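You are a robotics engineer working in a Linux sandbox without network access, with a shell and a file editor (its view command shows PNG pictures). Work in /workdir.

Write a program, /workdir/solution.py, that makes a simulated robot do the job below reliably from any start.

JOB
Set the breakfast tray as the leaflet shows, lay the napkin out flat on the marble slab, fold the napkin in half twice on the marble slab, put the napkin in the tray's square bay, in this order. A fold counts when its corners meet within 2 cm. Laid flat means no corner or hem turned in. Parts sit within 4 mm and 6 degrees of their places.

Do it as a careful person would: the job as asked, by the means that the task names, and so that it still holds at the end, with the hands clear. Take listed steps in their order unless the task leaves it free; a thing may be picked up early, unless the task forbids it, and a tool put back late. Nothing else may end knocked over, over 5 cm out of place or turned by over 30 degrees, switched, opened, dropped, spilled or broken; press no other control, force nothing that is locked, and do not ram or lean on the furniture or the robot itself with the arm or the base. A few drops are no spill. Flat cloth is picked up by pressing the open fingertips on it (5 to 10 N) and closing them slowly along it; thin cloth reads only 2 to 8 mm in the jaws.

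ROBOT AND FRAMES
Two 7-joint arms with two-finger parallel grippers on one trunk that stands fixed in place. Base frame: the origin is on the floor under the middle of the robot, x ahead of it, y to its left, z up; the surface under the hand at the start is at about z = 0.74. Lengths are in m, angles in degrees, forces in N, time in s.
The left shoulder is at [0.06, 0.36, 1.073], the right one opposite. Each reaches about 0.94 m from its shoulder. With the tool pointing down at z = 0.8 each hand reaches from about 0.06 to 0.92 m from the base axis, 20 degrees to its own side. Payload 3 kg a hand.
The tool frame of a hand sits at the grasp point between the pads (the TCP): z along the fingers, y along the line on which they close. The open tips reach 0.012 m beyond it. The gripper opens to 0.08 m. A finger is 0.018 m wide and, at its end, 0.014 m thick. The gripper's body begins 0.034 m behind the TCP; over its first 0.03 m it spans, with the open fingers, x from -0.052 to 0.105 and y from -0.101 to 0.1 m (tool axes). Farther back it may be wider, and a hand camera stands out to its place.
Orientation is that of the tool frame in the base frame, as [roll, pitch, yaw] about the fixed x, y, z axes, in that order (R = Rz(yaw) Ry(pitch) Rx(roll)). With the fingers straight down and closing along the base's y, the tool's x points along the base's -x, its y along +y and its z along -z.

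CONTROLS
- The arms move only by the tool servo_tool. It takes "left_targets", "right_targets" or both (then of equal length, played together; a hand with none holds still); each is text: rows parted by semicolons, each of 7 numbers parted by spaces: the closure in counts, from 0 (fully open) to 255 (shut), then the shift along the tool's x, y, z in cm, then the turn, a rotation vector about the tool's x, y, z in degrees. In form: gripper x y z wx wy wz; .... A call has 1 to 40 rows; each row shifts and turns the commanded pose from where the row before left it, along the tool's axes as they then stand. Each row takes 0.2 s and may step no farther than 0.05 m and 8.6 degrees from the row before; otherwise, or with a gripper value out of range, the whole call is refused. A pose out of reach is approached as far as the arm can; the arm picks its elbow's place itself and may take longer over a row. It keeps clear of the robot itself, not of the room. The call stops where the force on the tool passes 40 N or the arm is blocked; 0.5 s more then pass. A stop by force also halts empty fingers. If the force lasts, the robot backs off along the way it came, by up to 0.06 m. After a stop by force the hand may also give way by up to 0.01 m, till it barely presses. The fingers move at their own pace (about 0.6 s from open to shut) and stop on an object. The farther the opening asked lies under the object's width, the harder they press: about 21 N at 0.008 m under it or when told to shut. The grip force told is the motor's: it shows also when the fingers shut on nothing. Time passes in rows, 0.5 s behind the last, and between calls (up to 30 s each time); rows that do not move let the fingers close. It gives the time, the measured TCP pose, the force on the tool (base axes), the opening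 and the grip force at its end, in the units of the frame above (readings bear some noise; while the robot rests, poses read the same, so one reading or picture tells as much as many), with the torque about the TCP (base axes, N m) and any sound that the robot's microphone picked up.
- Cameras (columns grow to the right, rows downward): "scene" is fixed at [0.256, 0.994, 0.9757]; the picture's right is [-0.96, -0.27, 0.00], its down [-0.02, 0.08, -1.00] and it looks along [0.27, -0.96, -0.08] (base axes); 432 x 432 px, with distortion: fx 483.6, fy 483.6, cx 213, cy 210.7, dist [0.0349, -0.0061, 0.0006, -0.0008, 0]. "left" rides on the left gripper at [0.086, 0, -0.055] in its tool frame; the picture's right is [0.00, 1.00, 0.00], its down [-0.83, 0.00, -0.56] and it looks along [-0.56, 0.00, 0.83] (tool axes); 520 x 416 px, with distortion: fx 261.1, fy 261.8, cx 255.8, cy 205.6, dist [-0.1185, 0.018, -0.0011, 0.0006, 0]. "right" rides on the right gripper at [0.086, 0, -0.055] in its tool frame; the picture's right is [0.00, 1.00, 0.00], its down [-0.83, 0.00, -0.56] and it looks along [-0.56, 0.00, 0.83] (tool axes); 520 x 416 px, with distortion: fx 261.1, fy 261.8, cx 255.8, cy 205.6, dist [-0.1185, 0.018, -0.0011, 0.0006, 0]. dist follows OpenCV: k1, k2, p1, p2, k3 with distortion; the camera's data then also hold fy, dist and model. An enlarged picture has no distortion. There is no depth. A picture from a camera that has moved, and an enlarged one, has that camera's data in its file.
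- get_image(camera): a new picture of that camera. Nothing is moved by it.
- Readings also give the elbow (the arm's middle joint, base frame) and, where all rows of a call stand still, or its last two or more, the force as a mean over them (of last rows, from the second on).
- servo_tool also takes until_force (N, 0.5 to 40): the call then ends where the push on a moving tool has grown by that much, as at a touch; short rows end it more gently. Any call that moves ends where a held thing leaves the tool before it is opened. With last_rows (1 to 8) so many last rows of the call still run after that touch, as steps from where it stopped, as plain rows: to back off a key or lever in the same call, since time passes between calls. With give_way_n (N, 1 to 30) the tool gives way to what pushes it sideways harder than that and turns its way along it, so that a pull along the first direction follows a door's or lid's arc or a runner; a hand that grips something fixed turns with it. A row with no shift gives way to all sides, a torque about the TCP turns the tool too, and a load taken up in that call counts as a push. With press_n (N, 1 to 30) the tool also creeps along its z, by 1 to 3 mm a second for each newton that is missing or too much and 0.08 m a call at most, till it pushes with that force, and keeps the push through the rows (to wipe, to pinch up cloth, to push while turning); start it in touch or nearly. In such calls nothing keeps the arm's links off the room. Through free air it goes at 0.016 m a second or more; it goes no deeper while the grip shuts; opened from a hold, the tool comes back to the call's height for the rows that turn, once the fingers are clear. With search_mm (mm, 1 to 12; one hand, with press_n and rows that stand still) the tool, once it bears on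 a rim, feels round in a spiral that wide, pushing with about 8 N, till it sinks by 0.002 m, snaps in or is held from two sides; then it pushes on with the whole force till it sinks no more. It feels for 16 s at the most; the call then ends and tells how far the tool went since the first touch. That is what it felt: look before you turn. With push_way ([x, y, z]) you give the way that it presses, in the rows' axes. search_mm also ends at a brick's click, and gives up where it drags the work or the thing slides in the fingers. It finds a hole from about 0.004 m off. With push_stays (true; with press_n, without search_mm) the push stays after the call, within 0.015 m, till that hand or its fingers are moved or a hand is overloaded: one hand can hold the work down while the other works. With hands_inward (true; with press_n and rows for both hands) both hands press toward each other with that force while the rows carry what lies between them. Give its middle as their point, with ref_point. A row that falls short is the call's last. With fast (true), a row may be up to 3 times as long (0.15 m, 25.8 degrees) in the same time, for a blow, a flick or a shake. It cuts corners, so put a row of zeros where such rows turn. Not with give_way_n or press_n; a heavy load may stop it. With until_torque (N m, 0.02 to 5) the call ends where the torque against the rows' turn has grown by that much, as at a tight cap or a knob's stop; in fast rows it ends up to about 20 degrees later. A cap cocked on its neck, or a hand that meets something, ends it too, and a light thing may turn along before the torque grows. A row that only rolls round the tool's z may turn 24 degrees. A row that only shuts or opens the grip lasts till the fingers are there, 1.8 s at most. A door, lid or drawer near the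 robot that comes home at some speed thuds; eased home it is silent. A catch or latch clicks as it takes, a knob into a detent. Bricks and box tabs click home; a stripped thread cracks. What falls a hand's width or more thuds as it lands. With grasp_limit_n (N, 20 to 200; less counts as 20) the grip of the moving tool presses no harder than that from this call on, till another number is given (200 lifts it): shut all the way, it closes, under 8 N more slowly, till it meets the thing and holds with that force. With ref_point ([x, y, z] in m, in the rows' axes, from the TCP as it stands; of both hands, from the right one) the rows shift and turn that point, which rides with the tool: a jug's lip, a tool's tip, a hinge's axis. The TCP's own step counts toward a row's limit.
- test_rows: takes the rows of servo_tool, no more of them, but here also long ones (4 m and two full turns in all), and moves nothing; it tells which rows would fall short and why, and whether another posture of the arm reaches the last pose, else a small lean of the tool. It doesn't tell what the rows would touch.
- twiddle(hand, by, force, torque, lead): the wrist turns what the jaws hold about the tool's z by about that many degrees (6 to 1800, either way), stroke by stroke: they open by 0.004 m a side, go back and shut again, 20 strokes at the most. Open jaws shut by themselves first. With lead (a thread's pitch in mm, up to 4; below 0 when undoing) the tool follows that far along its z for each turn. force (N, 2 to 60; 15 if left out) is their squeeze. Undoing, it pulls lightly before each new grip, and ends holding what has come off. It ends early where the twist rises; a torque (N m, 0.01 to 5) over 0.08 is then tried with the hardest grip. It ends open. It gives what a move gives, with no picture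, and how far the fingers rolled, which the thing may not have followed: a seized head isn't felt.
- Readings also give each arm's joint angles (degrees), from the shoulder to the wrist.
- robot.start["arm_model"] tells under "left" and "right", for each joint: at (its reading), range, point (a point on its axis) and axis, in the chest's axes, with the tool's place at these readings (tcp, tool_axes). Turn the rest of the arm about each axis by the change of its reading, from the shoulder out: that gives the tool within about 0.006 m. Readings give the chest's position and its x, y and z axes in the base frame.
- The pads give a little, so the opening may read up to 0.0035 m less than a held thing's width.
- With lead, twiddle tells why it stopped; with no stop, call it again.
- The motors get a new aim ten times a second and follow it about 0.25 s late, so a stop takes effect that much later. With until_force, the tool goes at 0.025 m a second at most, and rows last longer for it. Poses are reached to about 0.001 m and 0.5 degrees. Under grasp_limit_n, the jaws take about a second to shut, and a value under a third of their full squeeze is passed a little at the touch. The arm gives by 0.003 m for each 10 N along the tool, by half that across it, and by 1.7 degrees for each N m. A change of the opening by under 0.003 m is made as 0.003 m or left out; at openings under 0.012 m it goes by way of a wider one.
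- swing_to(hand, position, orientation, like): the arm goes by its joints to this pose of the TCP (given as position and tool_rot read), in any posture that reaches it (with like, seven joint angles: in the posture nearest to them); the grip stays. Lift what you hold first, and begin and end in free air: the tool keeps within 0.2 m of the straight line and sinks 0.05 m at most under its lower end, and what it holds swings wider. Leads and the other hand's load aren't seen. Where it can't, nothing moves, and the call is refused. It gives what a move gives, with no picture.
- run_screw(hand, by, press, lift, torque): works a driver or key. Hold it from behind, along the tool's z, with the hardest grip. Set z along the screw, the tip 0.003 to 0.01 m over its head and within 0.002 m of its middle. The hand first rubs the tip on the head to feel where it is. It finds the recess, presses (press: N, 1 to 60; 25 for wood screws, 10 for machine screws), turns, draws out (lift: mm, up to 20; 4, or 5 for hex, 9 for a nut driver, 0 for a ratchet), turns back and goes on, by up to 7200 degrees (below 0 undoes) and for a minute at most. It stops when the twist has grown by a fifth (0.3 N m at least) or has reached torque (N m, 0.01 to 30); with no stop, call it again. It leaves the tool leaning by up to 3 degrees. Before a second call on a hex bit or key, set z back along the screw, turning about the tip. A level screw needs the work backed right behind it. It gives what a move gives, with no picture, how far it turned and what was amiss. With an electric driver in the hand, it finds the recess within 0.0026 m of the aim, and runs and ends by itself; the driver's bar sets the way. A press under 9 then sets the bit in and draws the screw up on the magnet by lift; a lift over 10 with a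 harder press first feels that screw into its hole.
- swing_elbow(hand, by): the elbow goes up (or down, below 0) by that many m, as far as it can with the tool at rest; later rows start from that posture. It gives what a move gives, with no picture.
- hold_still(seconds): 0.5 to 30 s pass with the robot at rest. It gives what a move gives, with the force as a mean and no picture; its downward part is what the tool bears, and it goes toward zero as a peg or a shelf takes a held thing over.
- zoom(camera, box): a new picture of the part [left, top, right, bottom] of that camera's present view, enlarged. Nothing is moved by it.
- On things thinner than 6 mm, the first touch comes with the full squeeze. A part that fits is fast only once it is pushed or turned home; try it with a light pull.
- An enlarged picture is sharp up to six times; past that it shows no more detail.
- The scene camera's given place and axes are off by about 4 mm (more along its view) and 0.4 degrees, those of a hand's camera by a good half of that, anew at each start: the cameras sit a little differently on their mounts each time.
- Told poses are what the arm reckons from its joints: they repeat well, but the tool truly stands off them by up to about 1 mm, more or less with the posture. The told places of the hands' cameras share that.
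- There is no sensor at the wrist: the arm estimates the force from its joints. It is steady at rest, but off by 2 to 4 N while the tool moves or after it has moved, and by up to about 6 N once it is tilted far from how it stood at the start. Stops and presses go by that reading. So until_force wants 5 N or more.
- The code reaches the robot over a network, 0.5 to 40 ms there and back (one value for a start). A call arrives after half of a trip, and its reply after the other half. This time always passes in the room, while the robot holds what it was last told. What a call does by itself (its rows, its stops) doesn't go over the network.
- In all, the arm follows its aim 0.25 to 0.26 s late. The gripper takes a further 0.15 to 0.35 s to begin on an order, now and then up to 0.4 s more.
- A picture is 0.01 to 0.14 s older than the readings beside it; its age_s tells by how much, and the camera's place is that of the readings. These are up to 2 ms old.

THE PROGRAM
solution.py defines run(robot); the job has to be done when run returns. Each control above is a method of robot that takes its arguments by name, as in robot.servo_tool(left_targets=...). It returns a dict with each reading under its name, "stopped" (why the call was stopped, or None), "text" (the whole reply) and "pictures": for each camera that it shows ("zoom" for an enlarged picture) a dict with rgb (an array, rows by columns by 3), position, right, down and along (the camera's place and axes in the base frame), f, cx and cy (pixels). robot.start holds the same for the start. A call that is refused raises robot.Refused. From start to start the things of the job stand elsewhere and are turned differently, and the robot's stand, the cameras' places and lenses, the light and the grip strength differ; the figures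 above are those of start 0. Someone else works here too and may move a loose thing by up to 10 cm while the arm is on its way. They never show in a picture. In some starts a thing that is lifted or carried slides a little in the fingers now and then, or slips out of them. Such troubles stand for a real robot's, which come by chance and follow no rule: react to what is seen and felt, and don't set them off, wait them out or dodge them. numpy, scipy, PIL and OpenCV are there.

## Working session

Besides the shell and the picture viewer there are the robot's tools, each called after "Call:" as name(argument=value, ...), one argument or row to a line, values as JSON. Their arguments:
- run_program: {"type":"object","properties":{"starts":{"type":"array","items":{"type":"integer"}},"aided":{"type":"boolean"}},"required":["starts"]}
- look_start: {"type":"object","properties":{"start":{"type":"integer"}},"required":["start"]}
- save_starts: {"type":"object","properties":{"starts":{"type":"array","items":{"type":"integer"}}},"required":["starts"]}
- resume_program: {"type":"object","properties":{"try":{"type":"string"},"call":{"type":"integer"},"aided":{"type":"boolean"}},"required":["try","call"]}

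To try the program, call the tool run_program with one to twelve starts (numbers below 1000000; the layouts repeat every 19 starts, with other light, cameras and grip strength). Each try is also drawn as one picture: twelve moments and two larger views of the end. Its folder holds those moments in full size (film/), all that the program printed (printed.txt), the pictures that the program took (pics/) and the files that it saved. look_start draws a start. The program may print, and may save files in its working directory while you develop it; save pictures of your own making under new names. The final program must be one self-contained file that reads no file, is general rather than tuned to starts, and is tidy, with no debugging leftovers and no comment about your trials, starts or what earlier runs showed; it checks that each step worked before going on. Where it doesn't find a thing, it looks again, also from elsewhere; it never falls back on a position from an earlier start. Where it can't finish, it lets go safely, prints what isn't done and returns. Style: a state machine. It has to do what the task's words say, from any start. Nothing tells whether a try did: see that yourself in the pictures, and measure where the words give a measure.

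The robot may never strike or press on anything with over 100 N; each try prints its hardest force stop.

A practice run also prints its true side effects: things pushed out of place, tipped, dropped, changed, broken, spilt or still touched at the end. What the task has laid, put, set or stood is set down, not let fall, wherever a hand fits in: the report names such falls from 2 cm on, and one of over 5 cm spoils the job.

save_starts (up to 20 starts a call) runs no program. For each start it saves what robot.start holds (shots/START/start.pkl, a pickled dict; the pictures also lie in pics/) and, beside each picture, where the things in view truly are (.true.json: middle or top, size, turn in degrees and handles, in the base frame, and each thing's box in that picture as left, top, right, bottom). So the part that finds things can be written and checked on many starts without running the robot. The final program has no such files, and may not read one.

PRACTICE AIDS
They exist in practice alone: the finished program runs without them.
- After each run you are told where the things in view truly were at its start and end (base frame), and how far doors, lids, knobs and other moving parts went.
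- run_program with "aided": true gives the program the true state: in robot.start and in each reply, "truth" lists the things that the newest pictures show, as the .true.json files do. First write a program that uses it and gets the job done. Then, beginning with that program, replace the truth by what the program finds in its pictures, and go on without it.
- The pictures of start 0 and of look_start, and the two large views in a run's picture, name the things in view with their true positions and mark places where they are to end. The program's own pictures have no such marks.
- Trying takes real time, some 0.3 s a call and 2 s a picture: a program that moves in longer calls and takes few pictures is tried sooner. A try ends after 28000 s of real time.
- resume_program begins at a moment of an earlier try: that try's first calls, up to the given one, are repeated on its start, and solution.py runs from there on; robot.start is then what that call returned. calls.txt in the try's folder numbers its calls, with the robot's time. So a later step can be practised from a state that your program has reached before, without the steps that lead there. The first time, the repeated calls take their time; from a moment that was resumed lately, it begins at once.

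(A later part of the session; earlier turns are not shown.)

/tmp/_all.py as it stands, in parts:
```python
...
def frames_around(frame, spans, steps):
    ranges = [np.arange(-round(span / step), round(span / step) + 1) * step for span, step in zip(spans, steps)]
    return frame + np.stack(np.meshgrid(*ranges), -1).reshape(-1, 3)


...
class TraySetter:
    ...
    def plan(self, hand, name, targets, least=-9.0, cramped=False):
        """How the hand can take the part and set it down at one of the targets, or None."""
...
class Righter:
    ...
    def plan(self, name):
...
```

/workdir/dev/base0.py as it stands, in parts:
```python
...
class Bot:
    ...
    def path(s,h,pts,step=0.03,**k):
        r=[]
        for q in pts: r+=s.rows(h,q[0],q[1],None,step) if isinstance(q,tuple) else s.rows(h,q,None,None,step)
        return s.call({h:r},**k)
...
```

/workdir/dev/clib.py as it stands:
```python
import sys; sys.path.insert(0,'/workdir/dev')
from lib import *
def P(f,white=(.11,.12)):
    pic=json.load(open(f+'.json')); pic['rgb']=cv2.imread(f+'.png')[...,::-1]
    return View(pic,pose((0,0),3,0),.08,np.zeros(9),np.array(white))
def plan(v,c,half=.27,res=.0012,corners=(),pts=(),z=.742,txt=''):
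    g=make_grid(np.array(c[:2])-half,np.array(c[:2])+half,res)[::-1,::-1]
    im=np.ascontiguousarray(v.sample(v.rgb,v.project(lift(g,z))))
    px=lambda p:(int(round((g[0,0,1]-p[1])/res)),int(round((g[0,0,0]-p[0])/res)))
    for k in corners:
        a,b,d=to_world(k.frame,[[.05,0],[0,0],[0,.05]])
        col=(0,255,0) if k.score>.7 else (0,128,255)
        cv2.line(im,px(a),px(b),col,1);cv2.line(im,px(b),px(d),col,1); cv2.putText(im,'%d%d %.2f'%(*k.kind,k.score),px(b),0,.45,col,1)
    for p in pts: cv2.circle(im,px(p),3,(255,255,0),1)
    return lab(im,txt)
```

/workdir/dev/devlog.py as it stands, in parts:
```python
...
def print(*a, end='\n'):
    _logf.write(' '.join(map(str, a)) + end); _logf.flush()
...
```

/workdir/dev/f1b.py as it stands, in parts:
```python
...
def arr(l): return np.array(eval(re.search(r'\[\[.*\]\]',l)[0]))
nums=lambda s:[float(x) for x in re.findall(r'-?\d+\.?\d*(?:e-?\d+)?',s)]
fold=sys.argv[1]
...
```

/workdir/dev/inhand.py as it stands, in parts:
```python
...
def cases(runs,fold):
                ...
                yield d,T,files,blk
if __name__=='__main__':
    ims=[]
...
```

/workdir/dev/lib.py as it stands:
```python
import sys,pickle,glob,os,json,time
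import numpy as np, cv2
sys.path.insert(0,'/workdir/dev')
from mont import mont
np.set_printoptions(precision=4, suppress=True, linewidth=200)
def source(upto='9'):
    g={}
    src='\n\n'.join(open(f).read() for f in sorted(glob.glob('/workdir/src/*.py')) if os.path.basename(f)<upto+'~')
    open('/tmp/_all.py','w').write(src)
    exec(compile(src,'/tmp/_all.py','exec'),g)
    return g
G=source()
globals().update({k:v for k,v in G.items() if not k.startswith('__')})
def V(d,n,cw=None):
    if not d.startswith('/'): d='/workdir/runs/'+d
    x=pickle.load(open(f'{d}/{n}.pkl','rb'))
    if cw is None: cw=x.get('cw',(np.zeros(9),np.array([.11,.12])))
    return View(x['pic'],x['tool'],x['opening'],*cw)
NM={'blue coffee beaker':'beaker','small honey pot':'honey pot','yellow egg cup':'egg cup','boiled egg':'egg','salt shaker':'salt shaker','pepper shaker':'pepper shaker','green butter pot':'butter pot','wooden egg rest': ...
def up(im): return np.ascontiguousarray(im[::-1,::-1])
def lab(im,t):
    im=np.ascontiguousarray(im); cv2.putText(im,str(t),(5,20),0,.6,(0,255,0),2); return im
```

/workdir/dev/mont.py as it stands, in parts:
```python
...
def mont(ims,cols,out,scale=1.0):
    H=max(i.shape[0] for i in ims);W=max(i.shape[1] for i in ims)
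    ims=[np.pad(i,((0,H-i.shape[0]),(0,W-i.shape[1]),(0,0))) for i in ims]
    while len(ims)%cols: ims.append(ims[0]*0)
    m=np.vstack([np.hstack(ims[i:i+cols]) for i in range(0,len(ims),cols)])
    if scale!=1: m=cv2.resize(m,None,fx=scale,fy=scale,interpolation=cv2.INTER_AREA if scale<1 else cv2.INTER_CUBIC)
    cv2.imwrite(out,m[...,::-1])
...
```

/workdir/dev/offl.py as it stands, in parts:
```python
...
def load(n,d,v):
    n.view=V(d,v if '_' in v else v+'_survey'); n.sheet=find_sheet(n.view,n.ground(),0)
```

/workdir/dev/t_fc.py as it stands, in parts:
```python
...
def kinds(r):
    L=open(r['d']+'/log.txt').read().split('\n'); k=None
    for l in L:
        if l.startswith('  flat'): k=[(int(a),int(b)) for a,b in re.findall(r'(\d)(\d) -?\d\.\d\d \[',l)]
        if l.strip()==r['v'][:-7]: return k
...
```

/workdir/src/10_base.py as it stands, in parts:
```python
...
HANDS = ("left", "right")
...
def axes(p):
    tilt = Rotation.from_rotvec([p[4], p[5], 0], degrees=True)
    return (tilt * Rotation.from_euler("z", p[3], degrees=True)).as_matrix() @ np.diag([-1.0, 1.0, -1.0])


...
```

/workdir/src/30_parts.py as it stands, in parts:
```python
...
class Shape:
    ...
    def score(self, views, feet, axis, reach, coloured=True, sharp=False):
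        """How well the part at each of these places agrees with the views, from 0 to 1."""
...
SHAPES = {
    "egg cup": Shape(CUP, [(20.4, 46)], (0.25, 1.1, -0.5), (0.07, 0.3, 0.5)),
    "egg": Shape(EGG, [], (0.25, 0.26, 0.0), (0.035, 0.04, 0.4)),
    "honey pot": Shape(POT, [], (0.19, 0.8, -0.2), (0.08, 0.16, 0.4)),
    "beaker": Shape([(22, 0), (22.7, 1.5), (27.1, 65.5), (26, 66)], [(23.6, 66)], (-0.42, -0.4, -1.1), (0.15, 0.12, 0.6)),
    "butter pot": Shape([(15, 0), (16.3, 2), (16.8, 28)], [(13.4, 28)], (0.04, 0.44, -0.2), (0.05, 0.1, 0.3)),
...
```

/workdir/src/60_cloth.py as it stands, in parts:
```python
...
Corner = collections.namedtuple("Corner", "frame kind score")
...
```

```bash
cd /workdir && cat src/25_outlines.py; for s in 300 301 303 304 305 306 308 309 310 311; do echo $s $(awk '/== LAST_CHECK/{f=1} f' runs/059_start$s/log.txt | grep -m2 '  tray' | tr '\n' ' ') '| before' $(awk '/== LAST_CHECK/{exit} /^  tray/{l=$0} END{print l}' runs/059_start$s/log.txt); done
```

```text
# ---------------------------------------------------------------- finding the slab, the tray and the leaflet

SLAB = np.array([0.41, 0.45])
TRAY = np.array([0.356, 0.222])
DECK, TRAY_FLOOR = 0.7575, 0.747
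BAY, BAY_SIDE = np.array([-0.067, 0.0]), 0.206
WELLS = {"egg cup": (0.1228, 0.0, 0.0225), "honey pot": (0.1388, 0.072, 0.0235), "beaker": (0.1388, -0.072, 0.0245),
         "salt shaker": (0.0668, 0.07, 0.0165), "butter pot": (0.0628, 0.0, 0.0185),
         "pepper shaker": (0.0668, -0.07, 0.0165)}
LEAFLET_WIDTH, LEAFLET_DEPTH, LEAFLET_FACE = 0.42, 0.193, 0.3
LEAFLET_RISE = np.array([0.4695, 0.0, 0.883])
BROWNER, PALER, DARKER = (1.5, 3.0, 0.0), (-4.0, -4.0, 0.0), (0.0, 0.0, -3.5)


def line_edges(corners, change, gap, closed=False):
    """Rows of point, outward normal and inward change of tone, along corners that run anticlockwise."""
    corners = np.array(corners, float)
    rows = []
    for a, b in zip(corners, np.roll(corners, -1, 0) if closed else corners[1:]):
        n = max(2, int(norm(b - a) / gap))
        for share in (np.arange(n) + 0.5) / n:
            rows.append([*(a + share * (b - a)), 0, *unit(bearing(b - a) - 90), 0, *change])
    return np.reshape(rows, (-1, 3, 3))


def rectangle(middle, size):
    return np.add(middle, np.multiply([(-1, -1), (1, -1), (1, 1), (-1, 1)], size) / 2)


def on_level(edges, z):
    return edges + [[0, 0, z], [0, 0, 0], [0, 0, 0]]


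def slab_edges():
    far_right, far_left = rectangle((0, 0), SLAB)[1:3] * [0.6, 1]
    near_right, near_left = rectangle((0, 0), SLAB)[[0, 3]]
    return on_level(line_edges([far_left, near_left, near_right, far_right], PALER, 0.015), TABLE)


def tray_edges(gap, filled=()):
    edges = [line_edges(rectangle((0, 0), TRAY - [0.008, 0]), BROWNER, 3 * gap, closed=True),
             line_edges(rectangle(BAY, BAY_SIDE), DARKER, 2 * gap, closed=True)]
    edges[0] = edges[0][np.abs(edges[0][:, 0, 0]) < 0.16]
    for name, (x, y, r) in WELLS.items():
        if name not in filled:
            ring = unit(np.linspace(0, 360, int(2 * np.pi * r / gap), endpoint=False))
            edges.append(np.stack([lift([x, y] + r * ring, 0), lift(ring, 0), lift(0 * ring, DARKER[2])], 1))
    return on_level(np.concatenate(edges), DECK)


def leaflet_edges():
    """The card's sides and the two brown trays that are printed on it, from the middle of its foot."""
    half = LEAFLET_WIDTH / 2
    edges = np.concatenate([
        line_edges([(0.01, -half), (0.2, -half)], np.negative(DARKER), 0.012),
        line_edges([(0.2, half), (0.01, half)], np.negative(DARKER), 0.012),
        line_edges(rectangle((0.0685, -0.125), (0.104, 0.064)), BROWNER, 0.012, closed=True),
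        line_edges([(0.125, 0.0375), (0.0375, 0.0905), (0.016, 0.0095), (0.1065, -0.039)], BROWNER, 0.012)])
    edges[:, :2] = edges[:, :2, :1] * LEAFLET_RISE + edges[:, :2] * [0, 1, 0]
    return on_level(edges, TABLE)


def outline_score(views, edges, frames, reach):
    """How well the edges, at each of these planar frames, agree with the views, and whether enough of them show."""
    ahead, left = (lift(unit(frames[:, 2] + turn), 0) for turn in (0, 90))
    turned = edges[None, :, :2] @ np.stack([ahead, left, np.broadcast_to(UP, ahead.shape)], 1)[:, None]
    points, normals = turned[:, :, 0] + lift(frames, 0)[:, None], turned[:, :, 1]
    total = count = 0
    for view in views:
        (inner, seen), (outer, seen_too) = (view.tones_at(points + s * reach * normals) for s in (-1, 1))
        total += np.sum(np.tanh(np.sum((inner - outer) * edges[:, 2], -1)) * (seen & seen_too), 1)
        count += np.sum(seen & seen_too, 1)
    enough = min(0.4 * len(edges), 60)
    return total / np.maximum(count, enough), np.minimum(count / enough, 1)


def frames_around(frame, spans, steps):
    ranges = [np.arange(-round(span / step), round(span / step) + 1) * step for span, step in zip(spans, steps)]
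    return frame + np.stack(np.meshgrid(*ranges), -1).reshape(-1, 3)


def fit_outline(views, edges, frame, shift, turn, finest=0.001):
    """The planar frame, within that shift and turn of the given one, that suits the views best, and its score."""
    step = min(0.008, shift / 3)
    frames = frames_around(frame, (shift, shift, turn), (step, step, 400 * step))
    while True:
        reach = max(0.8 * step, 0.0007)
        scores = np.concatenate([outline_score(views, edges, frames[i:i + 2000], reach)[0]
                                 for i in range(0, len(frames), 2000)])
        frame = frames[scores.argmax()]
        if step <= finest:
            return frame, outline_score(views, edges, frame[None], 0.0015)[0][0]
        step /= 2.2
        steps = np.array([step, step, 400 * step])
        frames = frames_around(frame, 3 * steps, steps)
300 tray [ 0.4777 -0.3077 0.6085] 0.54 1.0 tray [ 0.4764 -0.3075 0.5484] 0.69 1.0 | before tray [ 0.5383 -0.3071 0.5464] 0.73 1.0
301 tray [ 0.4776 -0.3066 0.4087] 0.53 1.0 tray [ 0.4757 -0.3064 0.5469] 0.66 1.0 | before tray [ 0.5371 -0.3062 0.4981] 0.69 1.0
303 tray [ 0.5896 -0.3051 0.0899] 0.73 1.0 tray [ 0.5891 -0.3053 0.0148] 0.82 1.0 | before tray [ 0.5895 -0.3052 0.0278] 0.73 1.0
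304 tray [ 0.4466 -0.4052 0.4865] 0.58 1.0 tray [ 0.4452 -0.4057 0.2461] 0.67 1.0 | before tray [ 0.4878 -0.405 0.1135] 0.75 1.0
305 tray [ 0.5345 -0.4057 -0.0511] 0.56 1.0 tray [ 0.5336 -0.4057 -0.1412] 0.68 1.0 | before tray [ 0.5881 -0.4057 -0.0511] 0.76 1.0
306 tray [ 0.4806 -0.4059 0.2124] 0.56 1.0 tray [ 0.4799 -0.4059 0.3025] 0.72 1.0 | before tray [ 0.5393 -0.4052 0.4384] 0.73 1.0
308 tray [ 0.5376 -0.2552 0.225 ] 0.71 1.0 tray [ 0.538 -0.2552 0.225 ] 0.81 1.0 | before tray [ 0.5376 -0.255 0.225 ] 0.7 1.0
309 tray [ 0.6021 -0.4057 0.3706] 0.6 1.0 tray [ 0.6016 -0.4062 0.2955] 0.71 1.0 | before tray [ 0.6388 -0.4057 0.3085] 0.71 1.0
310 tray [ 0.5795 -0.3575 0.3489] 0.58 1.0 tray [ 0.5784 -0.3572 0.3489] 0.74 1.0 | before tray [ 0.6381 -0.3567 0.4234] 0.75 1.0
311 tray [ 0.5507 -0.4066 0.6031] 0.58 1.0 tray [ 0.5509 -0.4068 0.2569] 0.71 1.0 | before tray [ 0.5886 -0.406 0.541 ] 0.74 1.0
```

```bash
cd /workdir && grep -v elbow runs/059_start307/log.txt | cut -c1-200 | awk '/^Trouble.*stopped on its way/{c++} c<1 || n++<22' | tail -n 120
```

```text
  survey butter pot [0.5271 0.2273 0.74  ] 0.38
  survey salt shaker [0.4134 0.4153 0.74  ] 0.33
  survey egg [ 0.4149 -0.4037  0.747 ] 0.08
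  sv 114
  fallen egg (array([ 0.4149, -0.4037,  0.747 ]), array([0., 0., 1.]), np.float64(0.14)) (array([ 0.4301, -0.1142,  0.7577]), array([ 0.9966, -0.0681,  0.0466]), np.float64(0.78))
== SET_PART 354.1
== RIGHT_PART 354.1
  fallen egg (array([ 0.4516, -0.1155,  0.74  ]), array([0., 0., 1.]), np.float64(0.28)) (array([ 0.431 , -0.1143,  0.7598]), array([ 0.998 , -0.0621,  0.0123]), np.float64(0.8))
  TRUTH {'name': 'boiled egg', 'centre': [0.458, -0.116, 0.76], 'size': [0.042, 0.042, 0.054], 'yaw': -106.0, 'tilt': 87, 'foot_top_z': [0.733, 0.788]}
  lying (array([ 0.431 , -0.1147,  0.7601]), array([ 0.9987, -0.0511,  0.0023]), np.float64(0.784)) (array([ 0.4829, -0.1179,  0.76  ]), array([-0.9971,  0.0763,  0.0006]), np.float64(0.765))
  righting right True [ 0.467  -0.1165  0.763  -2.9285  2.8099 54.9282] [  0.5883  -0.1505   0.7761 180.       0.      34.8671]
  grip 0.0399 19.0
  in hand egg [ 0.    0.3  -4.05] 0.78 0.78
  lower [-0.2777 -0.3792  0.0906  0.1949 -0.3809  0.0317] [-0.5  0.4  3.2] stopped in row 7 (right hand): the force on the tool changed by as much as was asked; the commanded pose now lies on the row'
  TRUTH {'name': 'boiled egg', 'centre': [0.584, -0.153, 0.767], 'size': [0.042, 0.042, 0.054], 'yaw': 16.0, 'tilt': 0, 'foot_top_z': [0.74, 0.794]}
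== SET_PART 414.5
egg
  plan right egg -0.07 [ 0.5863 -0.1505  0.772  45.     -0.      0.    ] [ 0.7104 -0.3561  0.807  30.     -0.      0.    ] False
  hover egg [ 0.5835 -0.1533  0.74  ] [-2.8 -2.8  0. ] 0.82
  down egg [0.2  0.35 0.  ] 0.85
  grip 0.041 18.7
  in hand egg [-1.8  0.9 -0.9] 0.73 0.71
  tray [ 0.5876 -0.3566  0.1526] 0.86 1.0
  lower [ 0.2585  0.0881 -0.0997 -0.2995  0.3224 -0.1615] [-1.4 -0.6  0.7] stopped in row 8 (right hand): the force on the tool changed by as much as was asked; the commanded pose now lies on the row'
  confirm egg [-0.15  0.15  0.  ] 0.74
== SET_PART 442.5
honey pot
  plan left honey pot -0.08 [  0.6872   0.2319   0.779  -30.      -0.       0.    ] [  0.5054  -0.1509   0.779  -60.      -0.       0.    ] False
  hover honey pot [0.6879 0.2312 0.74  ] [ 0.65 -0.65  0.  ] 0.82
  down honey pot [0.6 0.8 0. ] 0.81
  grip 0.0428 24.9
  in hand honey pot [-0.6  0.   1.8] 0.57 0.55
  lower [-1.1592  0.4488  0.2015 -0.0986 -0.1125  0.3962] [-1.   1.7  0.3] None
  plan right honey pot -0.67 [ 0.5054 -0.1509  0.779  45.     -0.      0.    ] [ 0.7262 -0.2843  0.786  90.     -0.      0.    ] False
  hover honey pot [ 0.5047 -0.1508  0.74  ] [-0.65  0.15  0.  ] 0.79
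  down honey pot [-0.65 -0.8   0.  ] 0.8
  grip 0.0433 25.2
  in hand honey pot [0.6 0.6 0. ] 0.74 0.74
  tray [ 0.5871 -0.3575  0.4111] 0.82 1.0
  lower [ 0.4747 -0.0867  0.103   0.2998 -0.1005  0.099 ] [-0.4 -1.2  2. ] stopped in row 8 (right hand): the force on the tool changed by as much as was asked; the commanded pose now lies on the row'
  confirm honey pot [ 0.   -1.75  0.  ] 0.84
== SET_PART 504.4
beaker
  plan left beaker -0.33 [  0.788    0.3378   0.792  -60.      -0.       0.    ] [  0.5054  -0.1509   0.792  -60.      -0.       0.    ] False
  hover beaker [0.7865 0.3388 0.74  ] [-1.45  0.95  0.  ] 0.82
  down beaker [ 0.35 -0.6   0.  ] 0.8
  grip 0.0528 25.0
  in hand beaker [-1.8  1.2  0. ] 0.61 0.59
  lower [-0.2671  1.9159  0.2995 -0.0997 -0.1237 -0.1861] [ 0.5 -1.   0.8] stopped in row 7 (left hand): the force on the tool changed by as much as was asked; the commanded pose now lies on the row's
  plan right beaker -0.66 [ 0.5054 -0.1509  0.792  45.     -0.      0.    ] [  0.7265  -0.4285   0.799  -30.      -0.       0.    ] False
  hover beaker [ 0.5059 -0.1504  0.74  ] [0.55 0.55 0.  ] 0.76
  down beaker [ 0.35 -0.4   0.  ] 0.79
  grip 0.053 25.2
  in hand beaker [-0.9  1.5  0. ] 0.73 0.73
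  tray [ 0.5867 -0.3577  0.7267] 0.88 1.0
  lower [ 0.5036 -0.025  -0.1014  0.0995 -0.3229 -0.1604] [-1.1 -0.9  1. ] stopped in row 8 (right hand): the force on the tool changed by as much as was asked; the commanded pose now lies on the row'
  confirm beaker [0.4  0.25 0.  ] 0.84
== SET_PART 572.5
butter pot
  plan right butter pot -2.16 [  0.5271   0.2273   0.769  -45.      -8.4853  -8.4853] [  0.6495  -0.3569   0.776    0.      -0.     -12.    ] False
  hover butter pot [0.5282 0.2279 0.74  ] [1.05 0.55 0.  ] 0.81
  down butter pot [ 0.55 -0.4   0.  ] 0.82
  grip 0.0333 25.3
  in hand butter pot [0. 0. 0.] 0.74 0.75
  tray [ 0.5878 -0.3568  0.2729] 0.9 1.0
  lower [-0.2307 -0.4071 11.5028 -0.3695  0.2211  0.2984] [-1.2  0.7 -0.9] stopped in row 3 (right hand): the force on the tool changed by as much as was asked; the commanded pose now lies on the row'
  in hand butter pot [-1.2  0.6  0.9] 0.75 0.74
  lower [ 0.6022  0.35    0.2028 -0.131  -0.3378  0.0138] [-1.2 -0.5 -0.4] stopped in row 7 (right hand): the force on the tool changed by as much as was asked; the commanded pose now lies on the row'
  plan right butter pot -1.09 [  0.5208  -0.3571   0.776   15.       3.1058 -11.5911] [  0.6506  -0.3565   0.776    0.      -0.     -12.    ] False
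  hover butter pot [ 0.522 -0.357  0.747] [1.2  0.15 0.  ] 0.84
  down butter pot [0.  0.4 0. ] 0.85
  grip 0.0333 24.2
  in hand butter pot [0.  0.6 0. ] 0.76 0.76
  tray [ 0.5883 -0.3564  0.3059] 0.88 1.0
  lower [-0.5396  0.5434 10.8994  0.1793 -0.1602  0.0996] [-2.2 -0.7 -0.6] stopped in row 3 (right hand): the force on the tool changed by as much as was asked; the commanded pose now lies on the row'
  in hand butter pot [-0.6  0.6  0. ] 0.76 0.77
  tray [ 0.5879 -0.3568  0.3059] 0.9 1.0
  lower [-0.3264 -0.1434 12.1994  0.1793 -0.1602  0.0996] [-0.4 -0.9  1. ] stopped in row 3 (right hand): the force on the tool changed by as much as was asked; the commanded pose now lies on the row'
  in hand butter pot [ 0.   0.  -0.9] 0.75 0.75
  tray [ 0.5881 -0.3566  0.381 ] 0.89 1.0
  lower [ 0.3487 -0.1511  0.0994  0.121   0.2224 -0.0994] [-0.4 -0.5  0.6] stopped in row 8 (right hand): the force on the tool changed by as much as was asked; the commanded pose now lies on the row'
  confirm butter pot [-1.85 -0.15  0.  ] 0.87
== SET_PART 640.9
salt shaker
  plan left salt shaker -0.9 [  0.4134   0.4153   0.784  -90.      -0.       0.    ] [  0.5054  -0.1509   0.784  -75.      -0.       0.    ] False
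  hover salt shaker [0.413  0.4141 0.74  ] [-0.4 -1.2  0. ] 1.0
  down salt shaker [-0.15  0.4   0.  ] 0.76
  grip 0.0293 24.9
  in hand salt shaker [ 0.  -0.6  0.9] 0.51 0.51
  lower [-1.7036 -0.2071  0.2012 -0.3996  0.2655  0.171 ] [-0.6  0.2  0.8] stopped in row 7 (left hand): the force on the tool changed by as much as was asked; the commanded pose now lies on the row's
  plan right salt shaker -0.24 [ 0.5054 -0.1509  0.784  45.     -0.      0.    ] [  0.6545  -0.2861   0.791  -15.      -0.       0.    ] False
  hover salt shaker [ 0.5042 -0.1513  0.74  ] [-1.2 -0.4  0. ] 0.98
  down salt shaker [0.2  0.35 0.  ] 0.61
  grip 0.0291 25.2
  in hand salt shaker [ 4.8   3.6  18.45] 0.61 0.36
  tray [ 0.5955 -0.3502  0.1256] 0.11 1.0
Trouble while seating a part: the tray is not where it was.
== FREE_PART 693.9
Trouble while putting a held part aside: the right hand was stopped on its way (stopped in row 4 (right hand): the held thing left the tool; the commanded pose is now the measured one).
== FREE_PART 695.5
== CHECK_TRAY 695.5
  tray [ 0.6054 -0.4091  0.1824] 0.74 1.0
  tray [ 0.6049 -0.4098  0.2575] 0.87 1.0
  confirm egg cup [0.5  0.95 0.  ] 0.52
  confirm egg [-0.55  0.95  0.  ] 0.74
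  confirm honey pot [-2.5 -1.3  0. ] 0.58
  confirm beaker [ 0.55 -0.15  0.  ] 0.54
  confirm butter pot [-0.25  0.4   0.  ] 0.87
  tray [ 0.6047 -0.41    0.2575] 0.77 1.0
  confirm egg cup [ 9.2  10.25  0.  ] 0.58
  tray [ 0.6049 -0.4098  0.2725] 0.78 1.0
  confirm egg cup [0.55 1.05 0.  ] 0.56
== FIND_PARTS 710.0
  survey pepper shaker [0.4968 0.4204 0.74  ] 0.52
  survey egg rest [0.5591 0.3702 0.74  ] 0.41
  survey salt shaker [0.9591 0.0012 0.74  ] 0.11
  survey pepper shaker [0.4968 0.42   0.74  ] 0.5
  survey egg rest [0.5593 0.3702 0.74  ] 0.42
  survey salt shaker [ 0.7597 -0.0167  0.74  ] 0.08
  survey pepper shaker [0.4965 0.42   0.74  ] 0.45
```

```bash
cd /workdir && ls runs/059_start307 | head -80 | tr '\n' ' '; awk '$0 ~ / 6(8[0-9]|9[0-9])\.[0-9]/' runs/059_start307/calls.txt | cut -c1-260 | head -40; cat runs/059_start307/printed.txt | head
```

```text
calls.txt done107_egg cup.pkl done121_egg.pkl done128_honey pot.pkl done135_beaker.pkl done145_butter pot.pkl down101_egg cup.pkl down105_egg cup.pkl down119_egg.pkl down123_honey pot.pkl down126_honey pot.pkl down130_beaker.pkl down133_beaker.pkl down137_butter pot.pkl down141_butter pot.pkl down147_salt shaker.pkl down150_salt shaker.pkl film film.png flank111_egg.pkl flank116_egg.pkl held103_egg cup.pkl held112_egg.pkl held117_egg.pkl held124_honey pot.pkl held131_beaker.pkl held139_butter pot.pkl held148_salt shaker.pkl hover100_egg cup.pkl hover104_egg cup.pkl hover108_egg.pkl hover113_egg.pkl hover118_egg.pkl hover122_honey pot.pkl hover125_honey pot.pkl hover129_beaker.pkl hover132_beaker.pkl hover136_butter pot.pkl hover140_butter pot.pkl hover146_salt shaker.pkl hover149_salt shaker.pkl log.txt ly110_egg_0.pkl ly110_egg_1.pkl ly110_egg_2.pkl ly115_egg_0.pkl ly115_egg_1.pkl ly115_egg_2.pkl ly153_salt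 shaker_0.pkl ly153_salt shaker_1.pkl ly153_salt shaker_2.pkl ly153_salt shaker_3.pkl ly155_salt shaker_0.pkl ly155_salt shaker_1.pkl ly157_salt shaker_0.pkl ly157_salt shaker_1.pkl ly157_salt shaker_2.pkl ly157_salt shaker_3.pkl ly159_salt shaker_0.pkl ly159_salt shaker_1.pkl ly161_salt shaker_0.pkl ly161_salt shaker_1.pkl ly163_salt shaker_0.pkl ly163_salt shaker_1.pkl ly163_salt shaker_2.pkl ly163_salt shaker_3.pkl ly165_salt shaker_0.pkl ly165_salt shaker_1.pkl ly165_salt shaker_2.pkl ly167_salt shaker_0.pkl ly167_salt shaker_1.pkl ly169_salt shaker_0.pkl ly169_salt shaker_1.pkl ly171_salt shaker_0.pkl ly171_salt shaker_1.pkl ly173_salt shaker_0.pkl ly173_salt shaker_1.pkl ly173_salt shaker_2.pkl pics printed.txt 430 684.9 s servo_tool
431 684.9 s get_image
432 688.0 s servo_tool
433 689.0 s servo_tool
434 689.0 s get_image
435 690.2 s servo_tool
436 690.3 s test_rows
437 693.9 s servo_tool
438 693.9 s get_image
439 694.2 s test_rows
440 694.4 s test_rows
441 695.5 s servo_tool
442 695.6 s test_rows
443 698.9 s servo_tool
444 699.0 s get_image
445 699.3 s test_rows
```

```bash
cd /workdir && python3 - <<'EOF'
import sys; sys.path.insert(0,'/workdir/dev')
from clib import *
d='/workdir/runs/059_start307'
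fs=sorted(glob.glob(d+'/pics/43[148]*png')+glob.glob(d+'/pics/444*png'))
print(fs, sorted(os.listdir(d+'/pics'))[-5:])
ims=[lab(np.ascontiguousarray(V(d,n).rgb),n) for n in ('down150_salt shaker','seat151_salt shaker')]
mont(ims,2,'/workdir/view/a.png')
EOF
grep -n "egg is not where" -B12 runs/059_start307/log.txt | cut -c1-200 | head -70
```

```text
[] ['992_left.png', '993_scene.json', '993_scene.png', '998_right.json', '998_right.png']
29-  plan right egg cup -0.04 [ 0.5207 -0.3572  0.787  15.     -0.      0.    ] [ 0.7105 -0.3561  0.787  15.     -0.      0.    ] False
30-  hover egg cup [ 0.5214 -0.3574  0.747 ] [ 0.7  -0.15  0.  ] 0.89
31-  down egg cup [-0.6  0.   0. ] 0.85
32-  grip 0.0481 24.6
33-  in hand egg cup [0.6 0.  0. ] 0.85 0.84
34-  tray [ 0.5875 -0.3566  0.1683] 0.82 1.0
35-  lower [ 0.6952  0.1632 -0.1     0.0002  0.0448  0.2191] [-0.3 -0.6  1.3] stopped in row 8 (right hand): the force on the tool changed by as much as was asked; the commanded pose now lies on the r
36-  confirm egg cup [-0.15  0.4   0.  ] 0.87
37-== SET_PART 136.1
38-egg
39-  plan right egg -0.43 [ 0.4257  0.2771  0.772  75.     -0.      0.    ] [ 0.7103 -0.3563  0.807  30.     -0.      0.    ] False
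40-  hover egg [0.4207 0.2782 0.74  ] [-5.05  1.1   0.  ] 0.36
41:Trouble while seating a part: the egg is not where it was.
--
79-  elbow left [16.2, 14.1, 0.2, 152.7, -123.6, 46.9, -13.7] 253.2 -> [16.2, 14.1, 0.2, 152.7, -123.6, 46.9, -13.7] 254.1 [-0.  -1.  -0.5 -0.1  0.   0. ]
80-  grip 0.0399 19.6
81-  elbow left [105.1, 49.1, -48.4, 126.3, -19.9, 3.7, 92.1] 266.8 -> [94.0, 42.2, -40.7, 122.5, -53.6, 9.6, 117.5] 268.2 [-0.5 -0.2 -0.2 -0.1 -0.2  0.3]
82-  in hand egg [-2.4  1.8  0.9] 0.79 0.75
83-  lower [-0.3182 -0.5394 -0.1281 -0.0341 -0.1076  0.1776] [-2.5 -2.4  1.5] stopped in row 7 (left hand): the force on the tool changed by as much as was asked; the commanded pose now lies on the ro
84-  TRUTH {'name': 'boiled egg', 'centre': [0.458, -0.116, 0.76], 'size': [0.042, 0.042, 0.054], 'yaw': -106.0, 'tilt': 87, 'foot_top_z': [0.733, 0.788]}
85-== SET_PART 274.1
86-egg
87-  elbow left [50.8, -64.9, -62.4, 138.2, -53.3, 87.8, 14.3] 282.5 -> [3.3, -27.0, -30.1, 142.6, -14.7, 62.0, -17.1] 284.4 [ 1.2  0.1  0.  -0.2 -0.2  0. ]
88-  SWING left [ 0.4198  0.56    1.0697 -0.1995  0.199  -0.3007] [-29.7, -23.8, 0.6, 143.5, 0.2, 59.9, -29.5]
89-  plan right egg -0.09 [ 0.4243 -0.1114  0.772  45.     -0.      0.    ] [ 0.7104 -0.3561  0.807  30.     -0.      0.    ] False
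90-  hover egg [ 0.439  -0.1231  0.74  ] [ 14.65 -11.75   0.  ] 0.38
91:Trouble while seating a part: the egg is not where it was.
```

View /workdir/view/a.png

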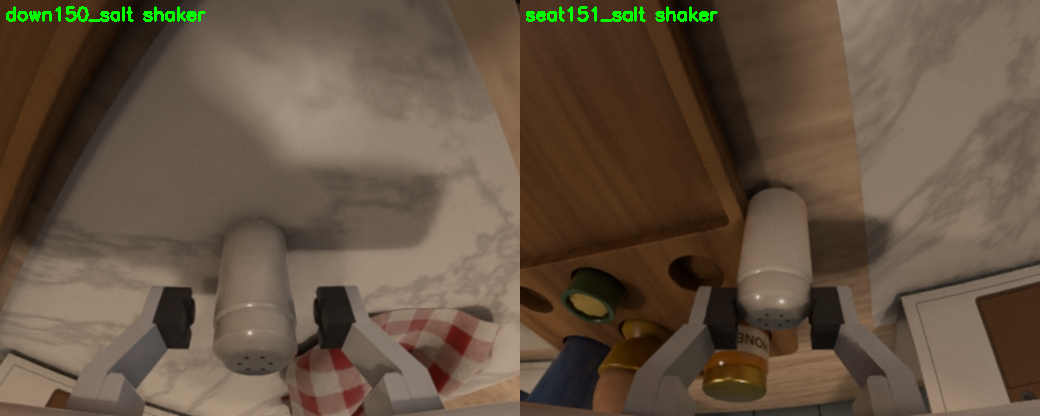

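```bash
cd /workdir && sed -n 1,120p src/30_parts.py; python3 - <<'EOF'
import sys; sys.path.insert(0,'/workdir/dev')
from clib import *
d='/workdir/runs/059_start307'
v=V(d,'seat151_salt shaker'); shape=SHAPES['salt shaker']; tool=v.tool
grip=(np.array([0,0,.044]),np.array([0,0,-1.]))
T=frames_around(np.array([0,.006,10.]),(.016,.016,35),(.002,.002,3))
piv=Rotation.from_rotvec(np.outer(T[:,2],[0,1,0]),degrees=True)
feet,ups=piv.apply(grip[0])+T[:,[0,2,1]]*[1,0,1],piv.apply(grip[1])
s=shape.score([v],tool[:3]+feet@axes(tool).T,ups@axes(tool).T,.0015,False)
for i in np.argsort(-s)[:6]: print(T[i]*[1000,1000,1],s[i], tool[:3]+feet[i]@axes(tool).T)
EOF
grep -h "in hand" runs/05[59]_*/log.txt | awk '{n++} {gsub(/[\[\]]/," "); k=NF; if ($(k-1)>$k+0.12) print} END{print n}'
```

```text
# ---------------------------------------------------------------- finding the round parts

Find = collections.namedtuple("Find", "foot axis score")


class Shape:
    """A round part: its profile (radius, height), rims and ring of holes in mm, and its colour against the marble."""

    CORE = 0.85

    def __init__(self, profile, rims, tint, tint_spread, holes=0.0):
        self.profile, self.rims = np.array(profile) / 1000, np.reshape(rims, (-1, 2)) / 1000
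        self.radius, self.height = self.profile.max(0)
        self.holes = holes / 1000
        self.tint, self.tint_spread = np.array(tint), np.array(tint_spread)
        self.skin = np.concatenate([lift(r * unit(np.arange(0, 360, 5)), z) for r, z in self.profile])
        self.outlines = np.array([self._outline(slant) for slant in range(0, 181, 2)])

    def radius_at(self, height):
        return np.interp(height, self.profile[:, 1], self.profile[:, 0])

    def body(self, foot, axis):
        """The points of the part's skin as it stands at that foot, along that axis."""
        across = np.cross(axis, [0.6, 0.8, 0.3])
        across /= norm(across)
        return foot + self.skin[::3] @ np.array([across, np.cross(axis, across), axis])

    def _outline(self, slant):
        """Points and outward normals of the edges that show from this far off the part's axis."""
        s, c = np.sin(np.radians(slant)), np.cos(np.radians(slant))
        plane = np.array([[0, 1, 0], [-c, 0, s]])
        offsets = self.skin - [0, 0, self.height / 2]
        flat = offsets @ plane.T / (0.13 - offsets @ [s, 0, c])[:, None]
        first = cv2.convexHull(flat.astype(np.float32), returnPoints=False)[:, 0]
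        second = np.roll(first, -1)
        middle = (self.skin[first] + self.skin[second]) / 2
        on_skin = norm(middle[:, :2]) < self.radius_at(middle[:, 2]) + 0.001
        run = np.append(0, np.cumsum(norm(flat[second] - flat[first]) * on_skin + 1e-12))
        at = np.interp(np.linspace(0, run[-1], 48, endpoint=False) + run[-1] / 96, run, np.arange(len(run)))
        a, b, share = first[at.astype(int)], second[at.astype(int)], (at % 1)[:, None]
        points = [self.skin[a] + share * (self.skin[b] - self.skin[a])]
        normals = [unit(bearing(flat[b] - flat[a]) - 90) @ plane]
        for r, z in self.rims:
            outward = lift(unit(np.arange(0, 360, 20)), 0.0)
            points.append(r * outward + [0, 0, z])
            normals.append(outward)
        return np.concatenate(points), np.concatenate(normals)

    def edges(self, view, feet, axis):
        """The edge points and normals of the part at each of these places, as the view has them."""
        sight = view.position - feet - axis * self.height / 2
        rise = np.sum(sight * axis, -1, keepdims=True)
        toward = sight - rise * axis + 1e-9
        slant = np.degrees(np.arctan2(norm(toward), rise[:, 0]))
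        toward /= norm(toward)[:, None]
        frames = np.stack([toward, np.cross(axis, toward), np.broadcast_to(axis, toward.shape)], 1)
        table = self.outlines[np.round(slant / 2).astype(int)] @ frames[:, None]
        return table[:, 0] + feet[:, None], table[:, 1]

    def colour_match(self, view, points, normals, feet, axis):
        """How well the colours within the outline suit the part, from 0 to 1."""
        core = (feet + axis * self.height * self.CORE)[:, None]
        inside, seen = view.tones_at(core + (points[:, :48:4] - core) * np.tile([0.3, 0.6, 0.85], 4)[:, None])
        around = view.tones_at(points[:, :48:4] + 0.006 * normals[:, :48:4])[0]
        tone = np.sum(inside * seen[..., None], 1) / np.maximum(seen.sum(1), 1)[:, None]
        tone[:, 2] -= np.median(around[..., 2], 1)
        return 1 / (1 + (norm((tone - self.tint) / self.tint_spread) / 2.2) ** 4)

    def score(self, views, feet, axis, reach, coloured=True, sharp=False):
        """How well the part at each of these places agrees with the views, from 0 to 1."""
        total, weight = np.zeros(len(feet)), np.zeros(len(feet))
        for view in views:
            points, normals = self.edges(view, feet, axis)
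            contrast, seen = view.contrast(points, normals, reach, sharp)
            if coloured:
                contrast, seen = contrast[:, :48], seen[:, :48]
            share = np.mean(contrast * seen, 1)
            total += share * self.colour_match(view, points, normals, feet, axis) if coloured else share
            weight += seen.mean(1)
        return total / np.maximum(weight, 0.7)

    def likely(self, views, places, rise, most):
        """The places over which some view shows about the part's colour, at that height."""
        misfit = np.full(len(places), np.inf)
        ring, core = lift(unit(np.arange(0, 360, 90)), 0.0), (places + UP * rise)[:, None]
        for view in views:
            inside, seen = view.tones_at(core + ring * self.radius * 0.6)
            around = view.tones_at(core + ring * (self.radius + 0.012))[0]
            tone = inside.mean(1) - np.median(around, 1) * [0, 0, 1]
            off = norm((tone - self.tint) / self.tint_spread)
            misfit = np.minimum(misfit, np.where(seen.all(1), off, np.inf))
        return places[np.argsort(misfit)[:most]]

    def refine(self, views, foot, axis=UP, steps=(0.001, 0.0004, 0.00015)):
        """The place near this one, on the same level, at which the edges fit best."""
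        for step in steps:
            feet = foot + lift(make_grid((-3, -3), (3, 3), 1).reshape(-1, 2) * step, 0.0)
            foot = feet[self.score(views, feet, axis, max(0.0007, 1.5 * step), coloured=False).argmax()]
        return foot

    def hole_match(self, view, feet):
        """How plainly the six dark holes show in the top of the upright part at each place, from 0 to 1."""
        rings = lift(self.holes * np.array([1, 0.4, 1.5])[:, None, None] * unit(np.arange(0, 360, 10)), self.height)
        shade = view.tones_at(feet[:, None, None] + rings)[0][..., 2].reshape(-1, 3, 6, 6)
        plain = np.concatenate([np.roll(shade[:, 0], 3, 2), shade[:, 1], shade[:, 2]], 1)
        depth = np.max(np.sort(plain, 1)[:, 1] - np.sort(shade[:, 0], 1)[:, -2], 1)
        return np.tanh(np.maximum(depth, 0) / 0.08)

    def find_close(self, view, foot):
        """Where a close view shows the upright part, within a centimetre of this place, and how well."""
        feet = foot + lift(make_grid((-0.01, -0.01), (0.01, 0.01), 0.0008).reshape(-1, 2), 0.0)
        if self.holes:
            scores = self.hole_match(view, feet)
            if scores.max() > 0.65:
                return feet[scores.argmax()], scores.max()
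        foot = self.refine([view], feet[self.score([view], feet, UP, 0.0015, coloured=False).argmax()])
        return foot, self.score([view], foot[None], UP, 0.0012, coloured=False)[0]

    def find(self, views, places):
        """The foot and axis of the upright part at the best of these places, and its score."""
[ 6. 14.  4.] 0.8245943069458008 [ 0.6466 -0.2824  0.7517]
[ 2. 16. 10.] 0.8242909908294678 [ 0.646  -0.2823  0.7503]
[ 4. 16.  7.] 0.8212393124898275 [ 0.6463 -0.2824  0.7499]
[ 8. 14.  1.] 0.8193521219141343 [ 0.6469 -0.2825  0.7516]
[ 8. 12.  4.] 0.8189586471108828 [ 0.6446 -0.2819  0.7537]
[ 4. 14. 10.] 0.8180679480234782 [ 0.6441 -0.2818  0.7523]
  in hand honey pot  1.2 4.8 4.5  0.6 0.42
  in hand egg cup  -14.7  -4.2  -2.7  0.35 0.17
  in hand salt shaker   4.8   3.6  18.45  0.61 0.36
  in hand honey pot  -6.3 12.  -6.3  0.61 0.42
  in hand honey pot  3.9 6.  9.   0.6 0.42
  in hand honey pot   5.7 -2.7 -0.9  0.78 0.6
314
```

```bash
cd /workdir && python3 dev/f1.py 1 059; python3 dev/f2.py 059; python3 dev/f1.py 2 057 058 059 | cut -c1-100; grep -h "  meet" runs/059*/log.txt | paste -sd' '
```

```text
059 300 gap( -3   7) est(  5  -1) z 5 drawn(  8   3) inhand(  0  17) rel( 26   0) || gap(  3   0) est( -1  -1) z 1 drawn(  0   0) inhand( -1  -5) rel( 28   0)
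059 301 gap(  1   5) est(  5   1) z 6 drawn(  4   0) inhand( -1  16) rel( 27  -3) || gap(  1   0) est(  3   2) z11 drawn(  4   0) inhand(  0 -12) rel( 29   4)
059 302 gap(  2  -5) est( -1  -1) z 4 drawn(  0   0) inhand( -0  10) rel( 28  -7) || gap( -6  -4) est(  7   1) z 6 drawn( 15  -1) inhand( -0 -10) rel( 28   0)
059 303 gap( 12  -9) est(  3   0) z 1 drawn( -5  -3) inhand(  0   6) rel( 29 -10) || gap( -7  12) est(  8  -1) z 7 drawn( 30   0) inhand( -1   7) rel( 43   3)
059 304 gap(  3   9) est(  9   6) z 5 drawn(  5   0) inhand(  0  17) rel( 24  -4) || gap(  5   3) est(  2   0) z 4 drawn(  3   0) inhand( -0 -12) rel( 32   6)
059 305 gap(  6  -3) est(  6  -1) z 6 drawn(  4  -1) inhand( -0  10) rel( 29  -5) || gap( -3 -11) est( -3  -5) z 9 drawn(  2  -2) inhand( -1 -15) rel( 29  -1)
059 306 gap( -2   2) est(  3   0) z 7 drawn(  4   0) inhand( -0  13) rel( 28  -4) || gap( -1   0) est(  0   0) z 5 drawn(  3   0) inhand( -0 -10) rel( 27   2)
059 308 gap(  3   3) est(  5   0) z 5 drawn(  6  -1) inhand(  0  15) rel( 28  -6) || gap( -7  -8) est(  9  -1) z20 drawn( 21  -1) inhand( -0 -13) rel( 29  -2)
059 309 gap(-13 -11) est(  2  -2) z 5 drawn(  2   2) inhand( -0   1) rel( 14  -4) || gap(  1  -3) est(  1   2) z 1 drawn(  3   1) inhand( -0 -10) rel( 32   2)
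059 310 gap( -3   5) est(  4   1) z 9 drawn(  7   3) inhand(  1  12) rel( 29   2) || gap(  5   4) est(  0  -3) z10 drawn(  0  -2) inhand(  0  -7) rel( 31   4)
059 311 gap(  1   5) est(  0   3) z 2 drawn(  2   2) inhand( -0   7) rel( 27  -1) || gap( 14   7) est( 15  -3) z18 drawn( 11  -6) inhand( -0   5) rel( 39  -2)
059_start300 fold ( -1   4) (  3   2) ( -8   2)  bay ( -1   4) (  1   3) (-16   5)
059_start301 fold ( -4   2) (  1   1) ( -9   0)  bay ( -2   2) (  3   3) (-14   4)
059_start302 fold (  5  -6) ( 19  -9) ( 20  -9)  bay (  3  -5) (  8  -7) (  7  -7)
059_start303 fold (-14  -7) (  7  -6) (  9 -18)  bay (-14  -3) (  2  -6) (  0 -14)
059_start304 fold ( -3   4) (  4   0) (-16  -7)  bay ( -2   4) (  4   2) (-13  -7)
059_start305 fold (  7  -2) ( 10  -9) (  9 -13)  bay (  5  -1) (  8  -7) (  6 -11)
059_start306 fold ( -2   1) (  2   4) ( -5   6)  bay (-16  -1) (-11   5) (-15   7)
059_start308 fold (  3  -5) (  7 -14) ( -3 -18)  bay (  3  -6) (  8 -14) ( -3 -20)
059_start309 fold ( -1   3) (  0 -14) ( -1   1)  bay ( -2   1) ( -8 -15) (  1   1)
059_start310 fold ( -4   5) (  0   3) ( -8   7)  bay ( -2   4) (  2   2) (-12   7)
059_start311 fold (-11  13) (  7   1) ( -3   0)  bay ( -9  14) (  6  -0) ( -2   1)
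mean ( -2   1) (  5  -4) ( -1  -4) ( -3   1) (  2  -3) ( -6  -3)
sd   (  6   6) (  5   7) ( 10   9) (  7   5) (  6   7) (  8   9)
057 190 gap(  2   2) est(  5   0) z 9 drawn(  4   0) inhand(  0  18) rel( 24   0) || gap( -5   6) es
057 198 gap( -3   0) est(  6  -1) z13 drawn(  3   3) inhand( -1  20) rel( 19   1) || gap(  8   3) es
057 202 gap( -5   2) est( -3   0) z 2 drawn(  4   1) inhand( -1  17) rel( 27   1) || gap(  2   3) es
057 205 gap(  4  -2) est(  3  -2) z10 drawn(  8   3) inhand( -2  16) rel( 33   5) || gap(-12  14) es
057 206 gap(  2  -5) est( -3   2) z 2 drawn(  4   0) inhand(  0   6) rel( 35   3) || gap( -5  -3) es
057 207 gap(  0   0) est(  8  -5) z 4 drawn(  8  -3) inhand( -2  22) rel( 27  -4) || gap(  9 -12) es
057 208 gap( 17  -9) est(  1   0) z 8 drawn(  0   3) inhand( -0   9) rel( 42   2) || gap( 14 -19) es
058 190 gap(  3   0) est(  8  -3) z 5 drawn(  7   0) inhand(  3  21) rel( 19   1) || gap(-11   9) es
058 191 gap(  2  -4) est(  3  -2) z 8 drawn(  4   1) inhand( -2  17) rel( 23  -1) || gap(  5  -3) es
058 194 gap( 14 -14) est(  8  -7) z10 drawn(  3   3) inhand(  0  11) rel( 28   0) || gap(  1 -14) es
058 195 gap(  0 -10) est(  6  -6) z13 drawn(  6   1) inhand(  0  16) rel( 20   0) || gap(  6 -14) es
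058 196 gap( -8   2) est( -3   3) z 8 drawn(  4   3) inhand( -1  19) rel( 22   1) || gap(  0   3) es
058 200 gap(  1 -10) est(  3  -3) z 8 drawn(  3   3) inhand( -0  13) rel( 20   0) || gap(  7  -4) es
058 203 gap( 14  -5) est(  7  -5) z 2 drawn(  5   3) inhand( -1  19) rel( 31   3) || gap( -8  -2) es
058 205 gap(  2  -3) est( -4   3) z 1 drawn(  6   2) inhand(  0  13) rel( 31   2) || gap(-10  -5) es
058 207 gap(  2 -10) est(  0  -3) z 1 drawn(  1   1) inhand( -1  13) rel( 26  -2) || gap(  0  -6) es
059 300 gap( -7  -2) est( -2  -1) z 2 drawn( -1   3) inhand( -1  19) rel( 19   0) || gap(  3   2) es
059 301 gap(  5  -1) est(  2   0) z 9 drawn(  4   3) inhand(  0  18) rel( 27   3) || gap( -9   0) es
059 302 gap( 19  -9) est( 12  -5) z 4 drawn(  1   2) inhand(  1  14) rel( 27   1) || gap( 15  -3) es
059 303 gap(  7  -6) est(  5   0) z 5 drawn( 10   4) inhand( -1  17) rel( 30   0) || gap( 23 -11) es
059 304 gap(  7  -4) est(  8  -3) z 3 drawn(  5   2) inhand( -2  17) rel( 24   2) || gap(-16  -7) es
059 305 gap( 10  -9) est( 10  -3) z 7 drawn(  2   1) inhand(  1  11) rel( 18   1) || gap(  2 -11) es
059 306 gap( -3   5) est(  1   4) z 4 drawn(  8   0) inhand( -2  17) rel( 25   1) || gap(  2   4) es
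059 308 gap(  7 -14) est(  3  -6) z 9 drawn(  4   3) inhand(  1  14) rel( 27  -1) || gap( -6 -13) es
059 309 gap(  0  -2) est(  0  -3) z 4 drawn(  0   3) inhand( -1  22) rel( 21  -2) || gap(  0 -14) es
059 310 gap( -4   2) est(  3  -1) z 7 drawn( 12   1) inhand( -1  19) rel( 25   1) || gap(  0   3) es
059 311 gap(  8 -13) est( 14 -13) z 5 drawn( -1   3) inhand( -2  20) rel( 21   1) || gap(  7   1) es
  meet 6.0 [162. 331.]   meet 12.0 [162. 166.]   meet 18.0 [169. 167.]   meet 6.0 [163. 331.]   meet 11.0 [163. 166.]   meet 20.0 [170. 166.]   meet 7.0 [163. 332.]   meet 4.0 [170. 169.]   meet 7.0 [168. 168.]   meet 7.0 [166. 336.]   meet 8.0 [167. 168.]   meet 12.0 [169. 172.]   meet 7.0 [164. 333.]   meet 10.0 [163. 169.]   meet 8.0 [170. 169.]   meet 6.0 [165. 333.]   meet 9.0 [164. 170.]   meet 9.0 [168. 172.]   meet 3.0 [162. 329.]   meet 7.0 [161. 329.]   meet 10.0 [165. 166.]   meet 17.0 [176. 168.]   meet 7.0 [166. 333.]   meet 15.0 [165. 173.]   meet 16.0 [169. 177.]   meet 3.0 [162. 331.]   meet 12.0 [167. 165.]   meet 7.0 [171. 165.]   meet 6.0 [164. 332.]   meet 12.0 [165. 166.]   meet 18.0 [169. 170.]   meet 5.0 [163. 336.]   meet 14.0 [166. 168.]   meet 12.0 [169. 173.]
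```

```bash
cd /workdir && cat > dev/endset.py <<'EOF'
import sys; sys.path.insert(0,'/workdir/dev')
from inhand import *
nums=lambda s:[float(x) for x in re.findall(r'-?\d+\.?\d*(?:e-?\d+)?',s)]
def endset(runs,fold):
    out=[]
    for d,T,files,blk in cases(runs,fold):
        if 'end' not in files or 'k1' not in T: continue
        L=open(d+'/log.txt').read().split('\n'); k=None
        for l in L:
            if l.startswith('  flat'): k=[(int(a),int(b)) for a,b in re.findall(r'(\d)(\d) -?\d\.\d\d \[',l)]
            if l.startswith('  '+files['end'][-1][:-4]+' '): break
        K=T['k1']; F=T['FOLD%d'%fold]
        top=np.argsort(-K[:,2])[:2]; bot=np.argsort(-K[:,2])[2:]
        top=top[np.argsort(-K[top,1])]; bot=bot[np.argsort(-K[bot,1])]
        if fold==2:
            K1=[np.array(eval(l[7:])) for l in L[:L.index(blk[0]) if False else next(i for i,x in enumerate(L) if x.startswith('  '+files['k1'][0][:-3]+' '))] if l.startswith('NAP k1 [[')][-2]
            held1=set(np.argsort(-K1[:,2])[:2])
            top=sorted(top,key=lambda i:i in held1); bot=sorted(bot,key=lambda i:i not in held1)   # t_out,t_in ; b_in,b_out
        cs=lambda tag:[Corner(*pickle.load(open(f'{d}/c{f[1:].split("_")[0]}.pkl','rb'))[0]) for f in files[tag][-2:]]
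        E=[np.array(eval(x[8:])) for x in blk if x.startswith('NAP end [[')][-1]
        out.append(dict(d=d,name=d[-12:].replace('_start',' '),end=files['end'][-2:],k1=files['k1'][-2:],kinds=dict(zip(HANDS,k[:2])),K=K,F=F,E=E,top=list(top),bot=list(bot),ck1=cs('k1'),cend=cs('end'),blk=blk))
    return out
if __name__=='__main__':
    ims=[]
    for r in endset(sys.argv[3:],int(sys.argv[2])):
        for s in (0,1):
            v=V(r['d'],r['end'][s]); c=v.tool[:2]+[-.03,-.02*(1-2*s)]
            im=plan(v,c,.11,.0007,pts=r['F'][:,:2],z=.744+.003*(int(sys.argv[2])-1),txt=r['name'])
            ims.append(im)
    mont(ims,int(sys.argv[1]),'/workdir/view/a.png')
EOF
python3 dev/endset.py 6 1 059_start30[0-5]
```

```text
Traceback (most recent call last):
  File "/workdir/dev/endset.py", line 25, in <module>
    for r in endset(sys.argv[3:],int(sys.argv[2])):
             ~~~~~~^^^^^^^^^^^^^^^^^^^^^^^^^^^^^^^
  File "/workdir/dev/endset.py", line 20, in endset
    E=[np.array(eval(x[8:])) for x in blk if x.startswith('NAP end [[')][-1]
                ~~~~^^^^^^^
  File "<string>", line 1
    [[0.567, 0.219, 0.771], [0.562, -0.102, 0.772], [0.587, -0.102, 0.741], [0.595, 0.212, 0.745]] 0.5 0.772
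                                                                                                   ^^^
SyntaxError: invalid syntax
```

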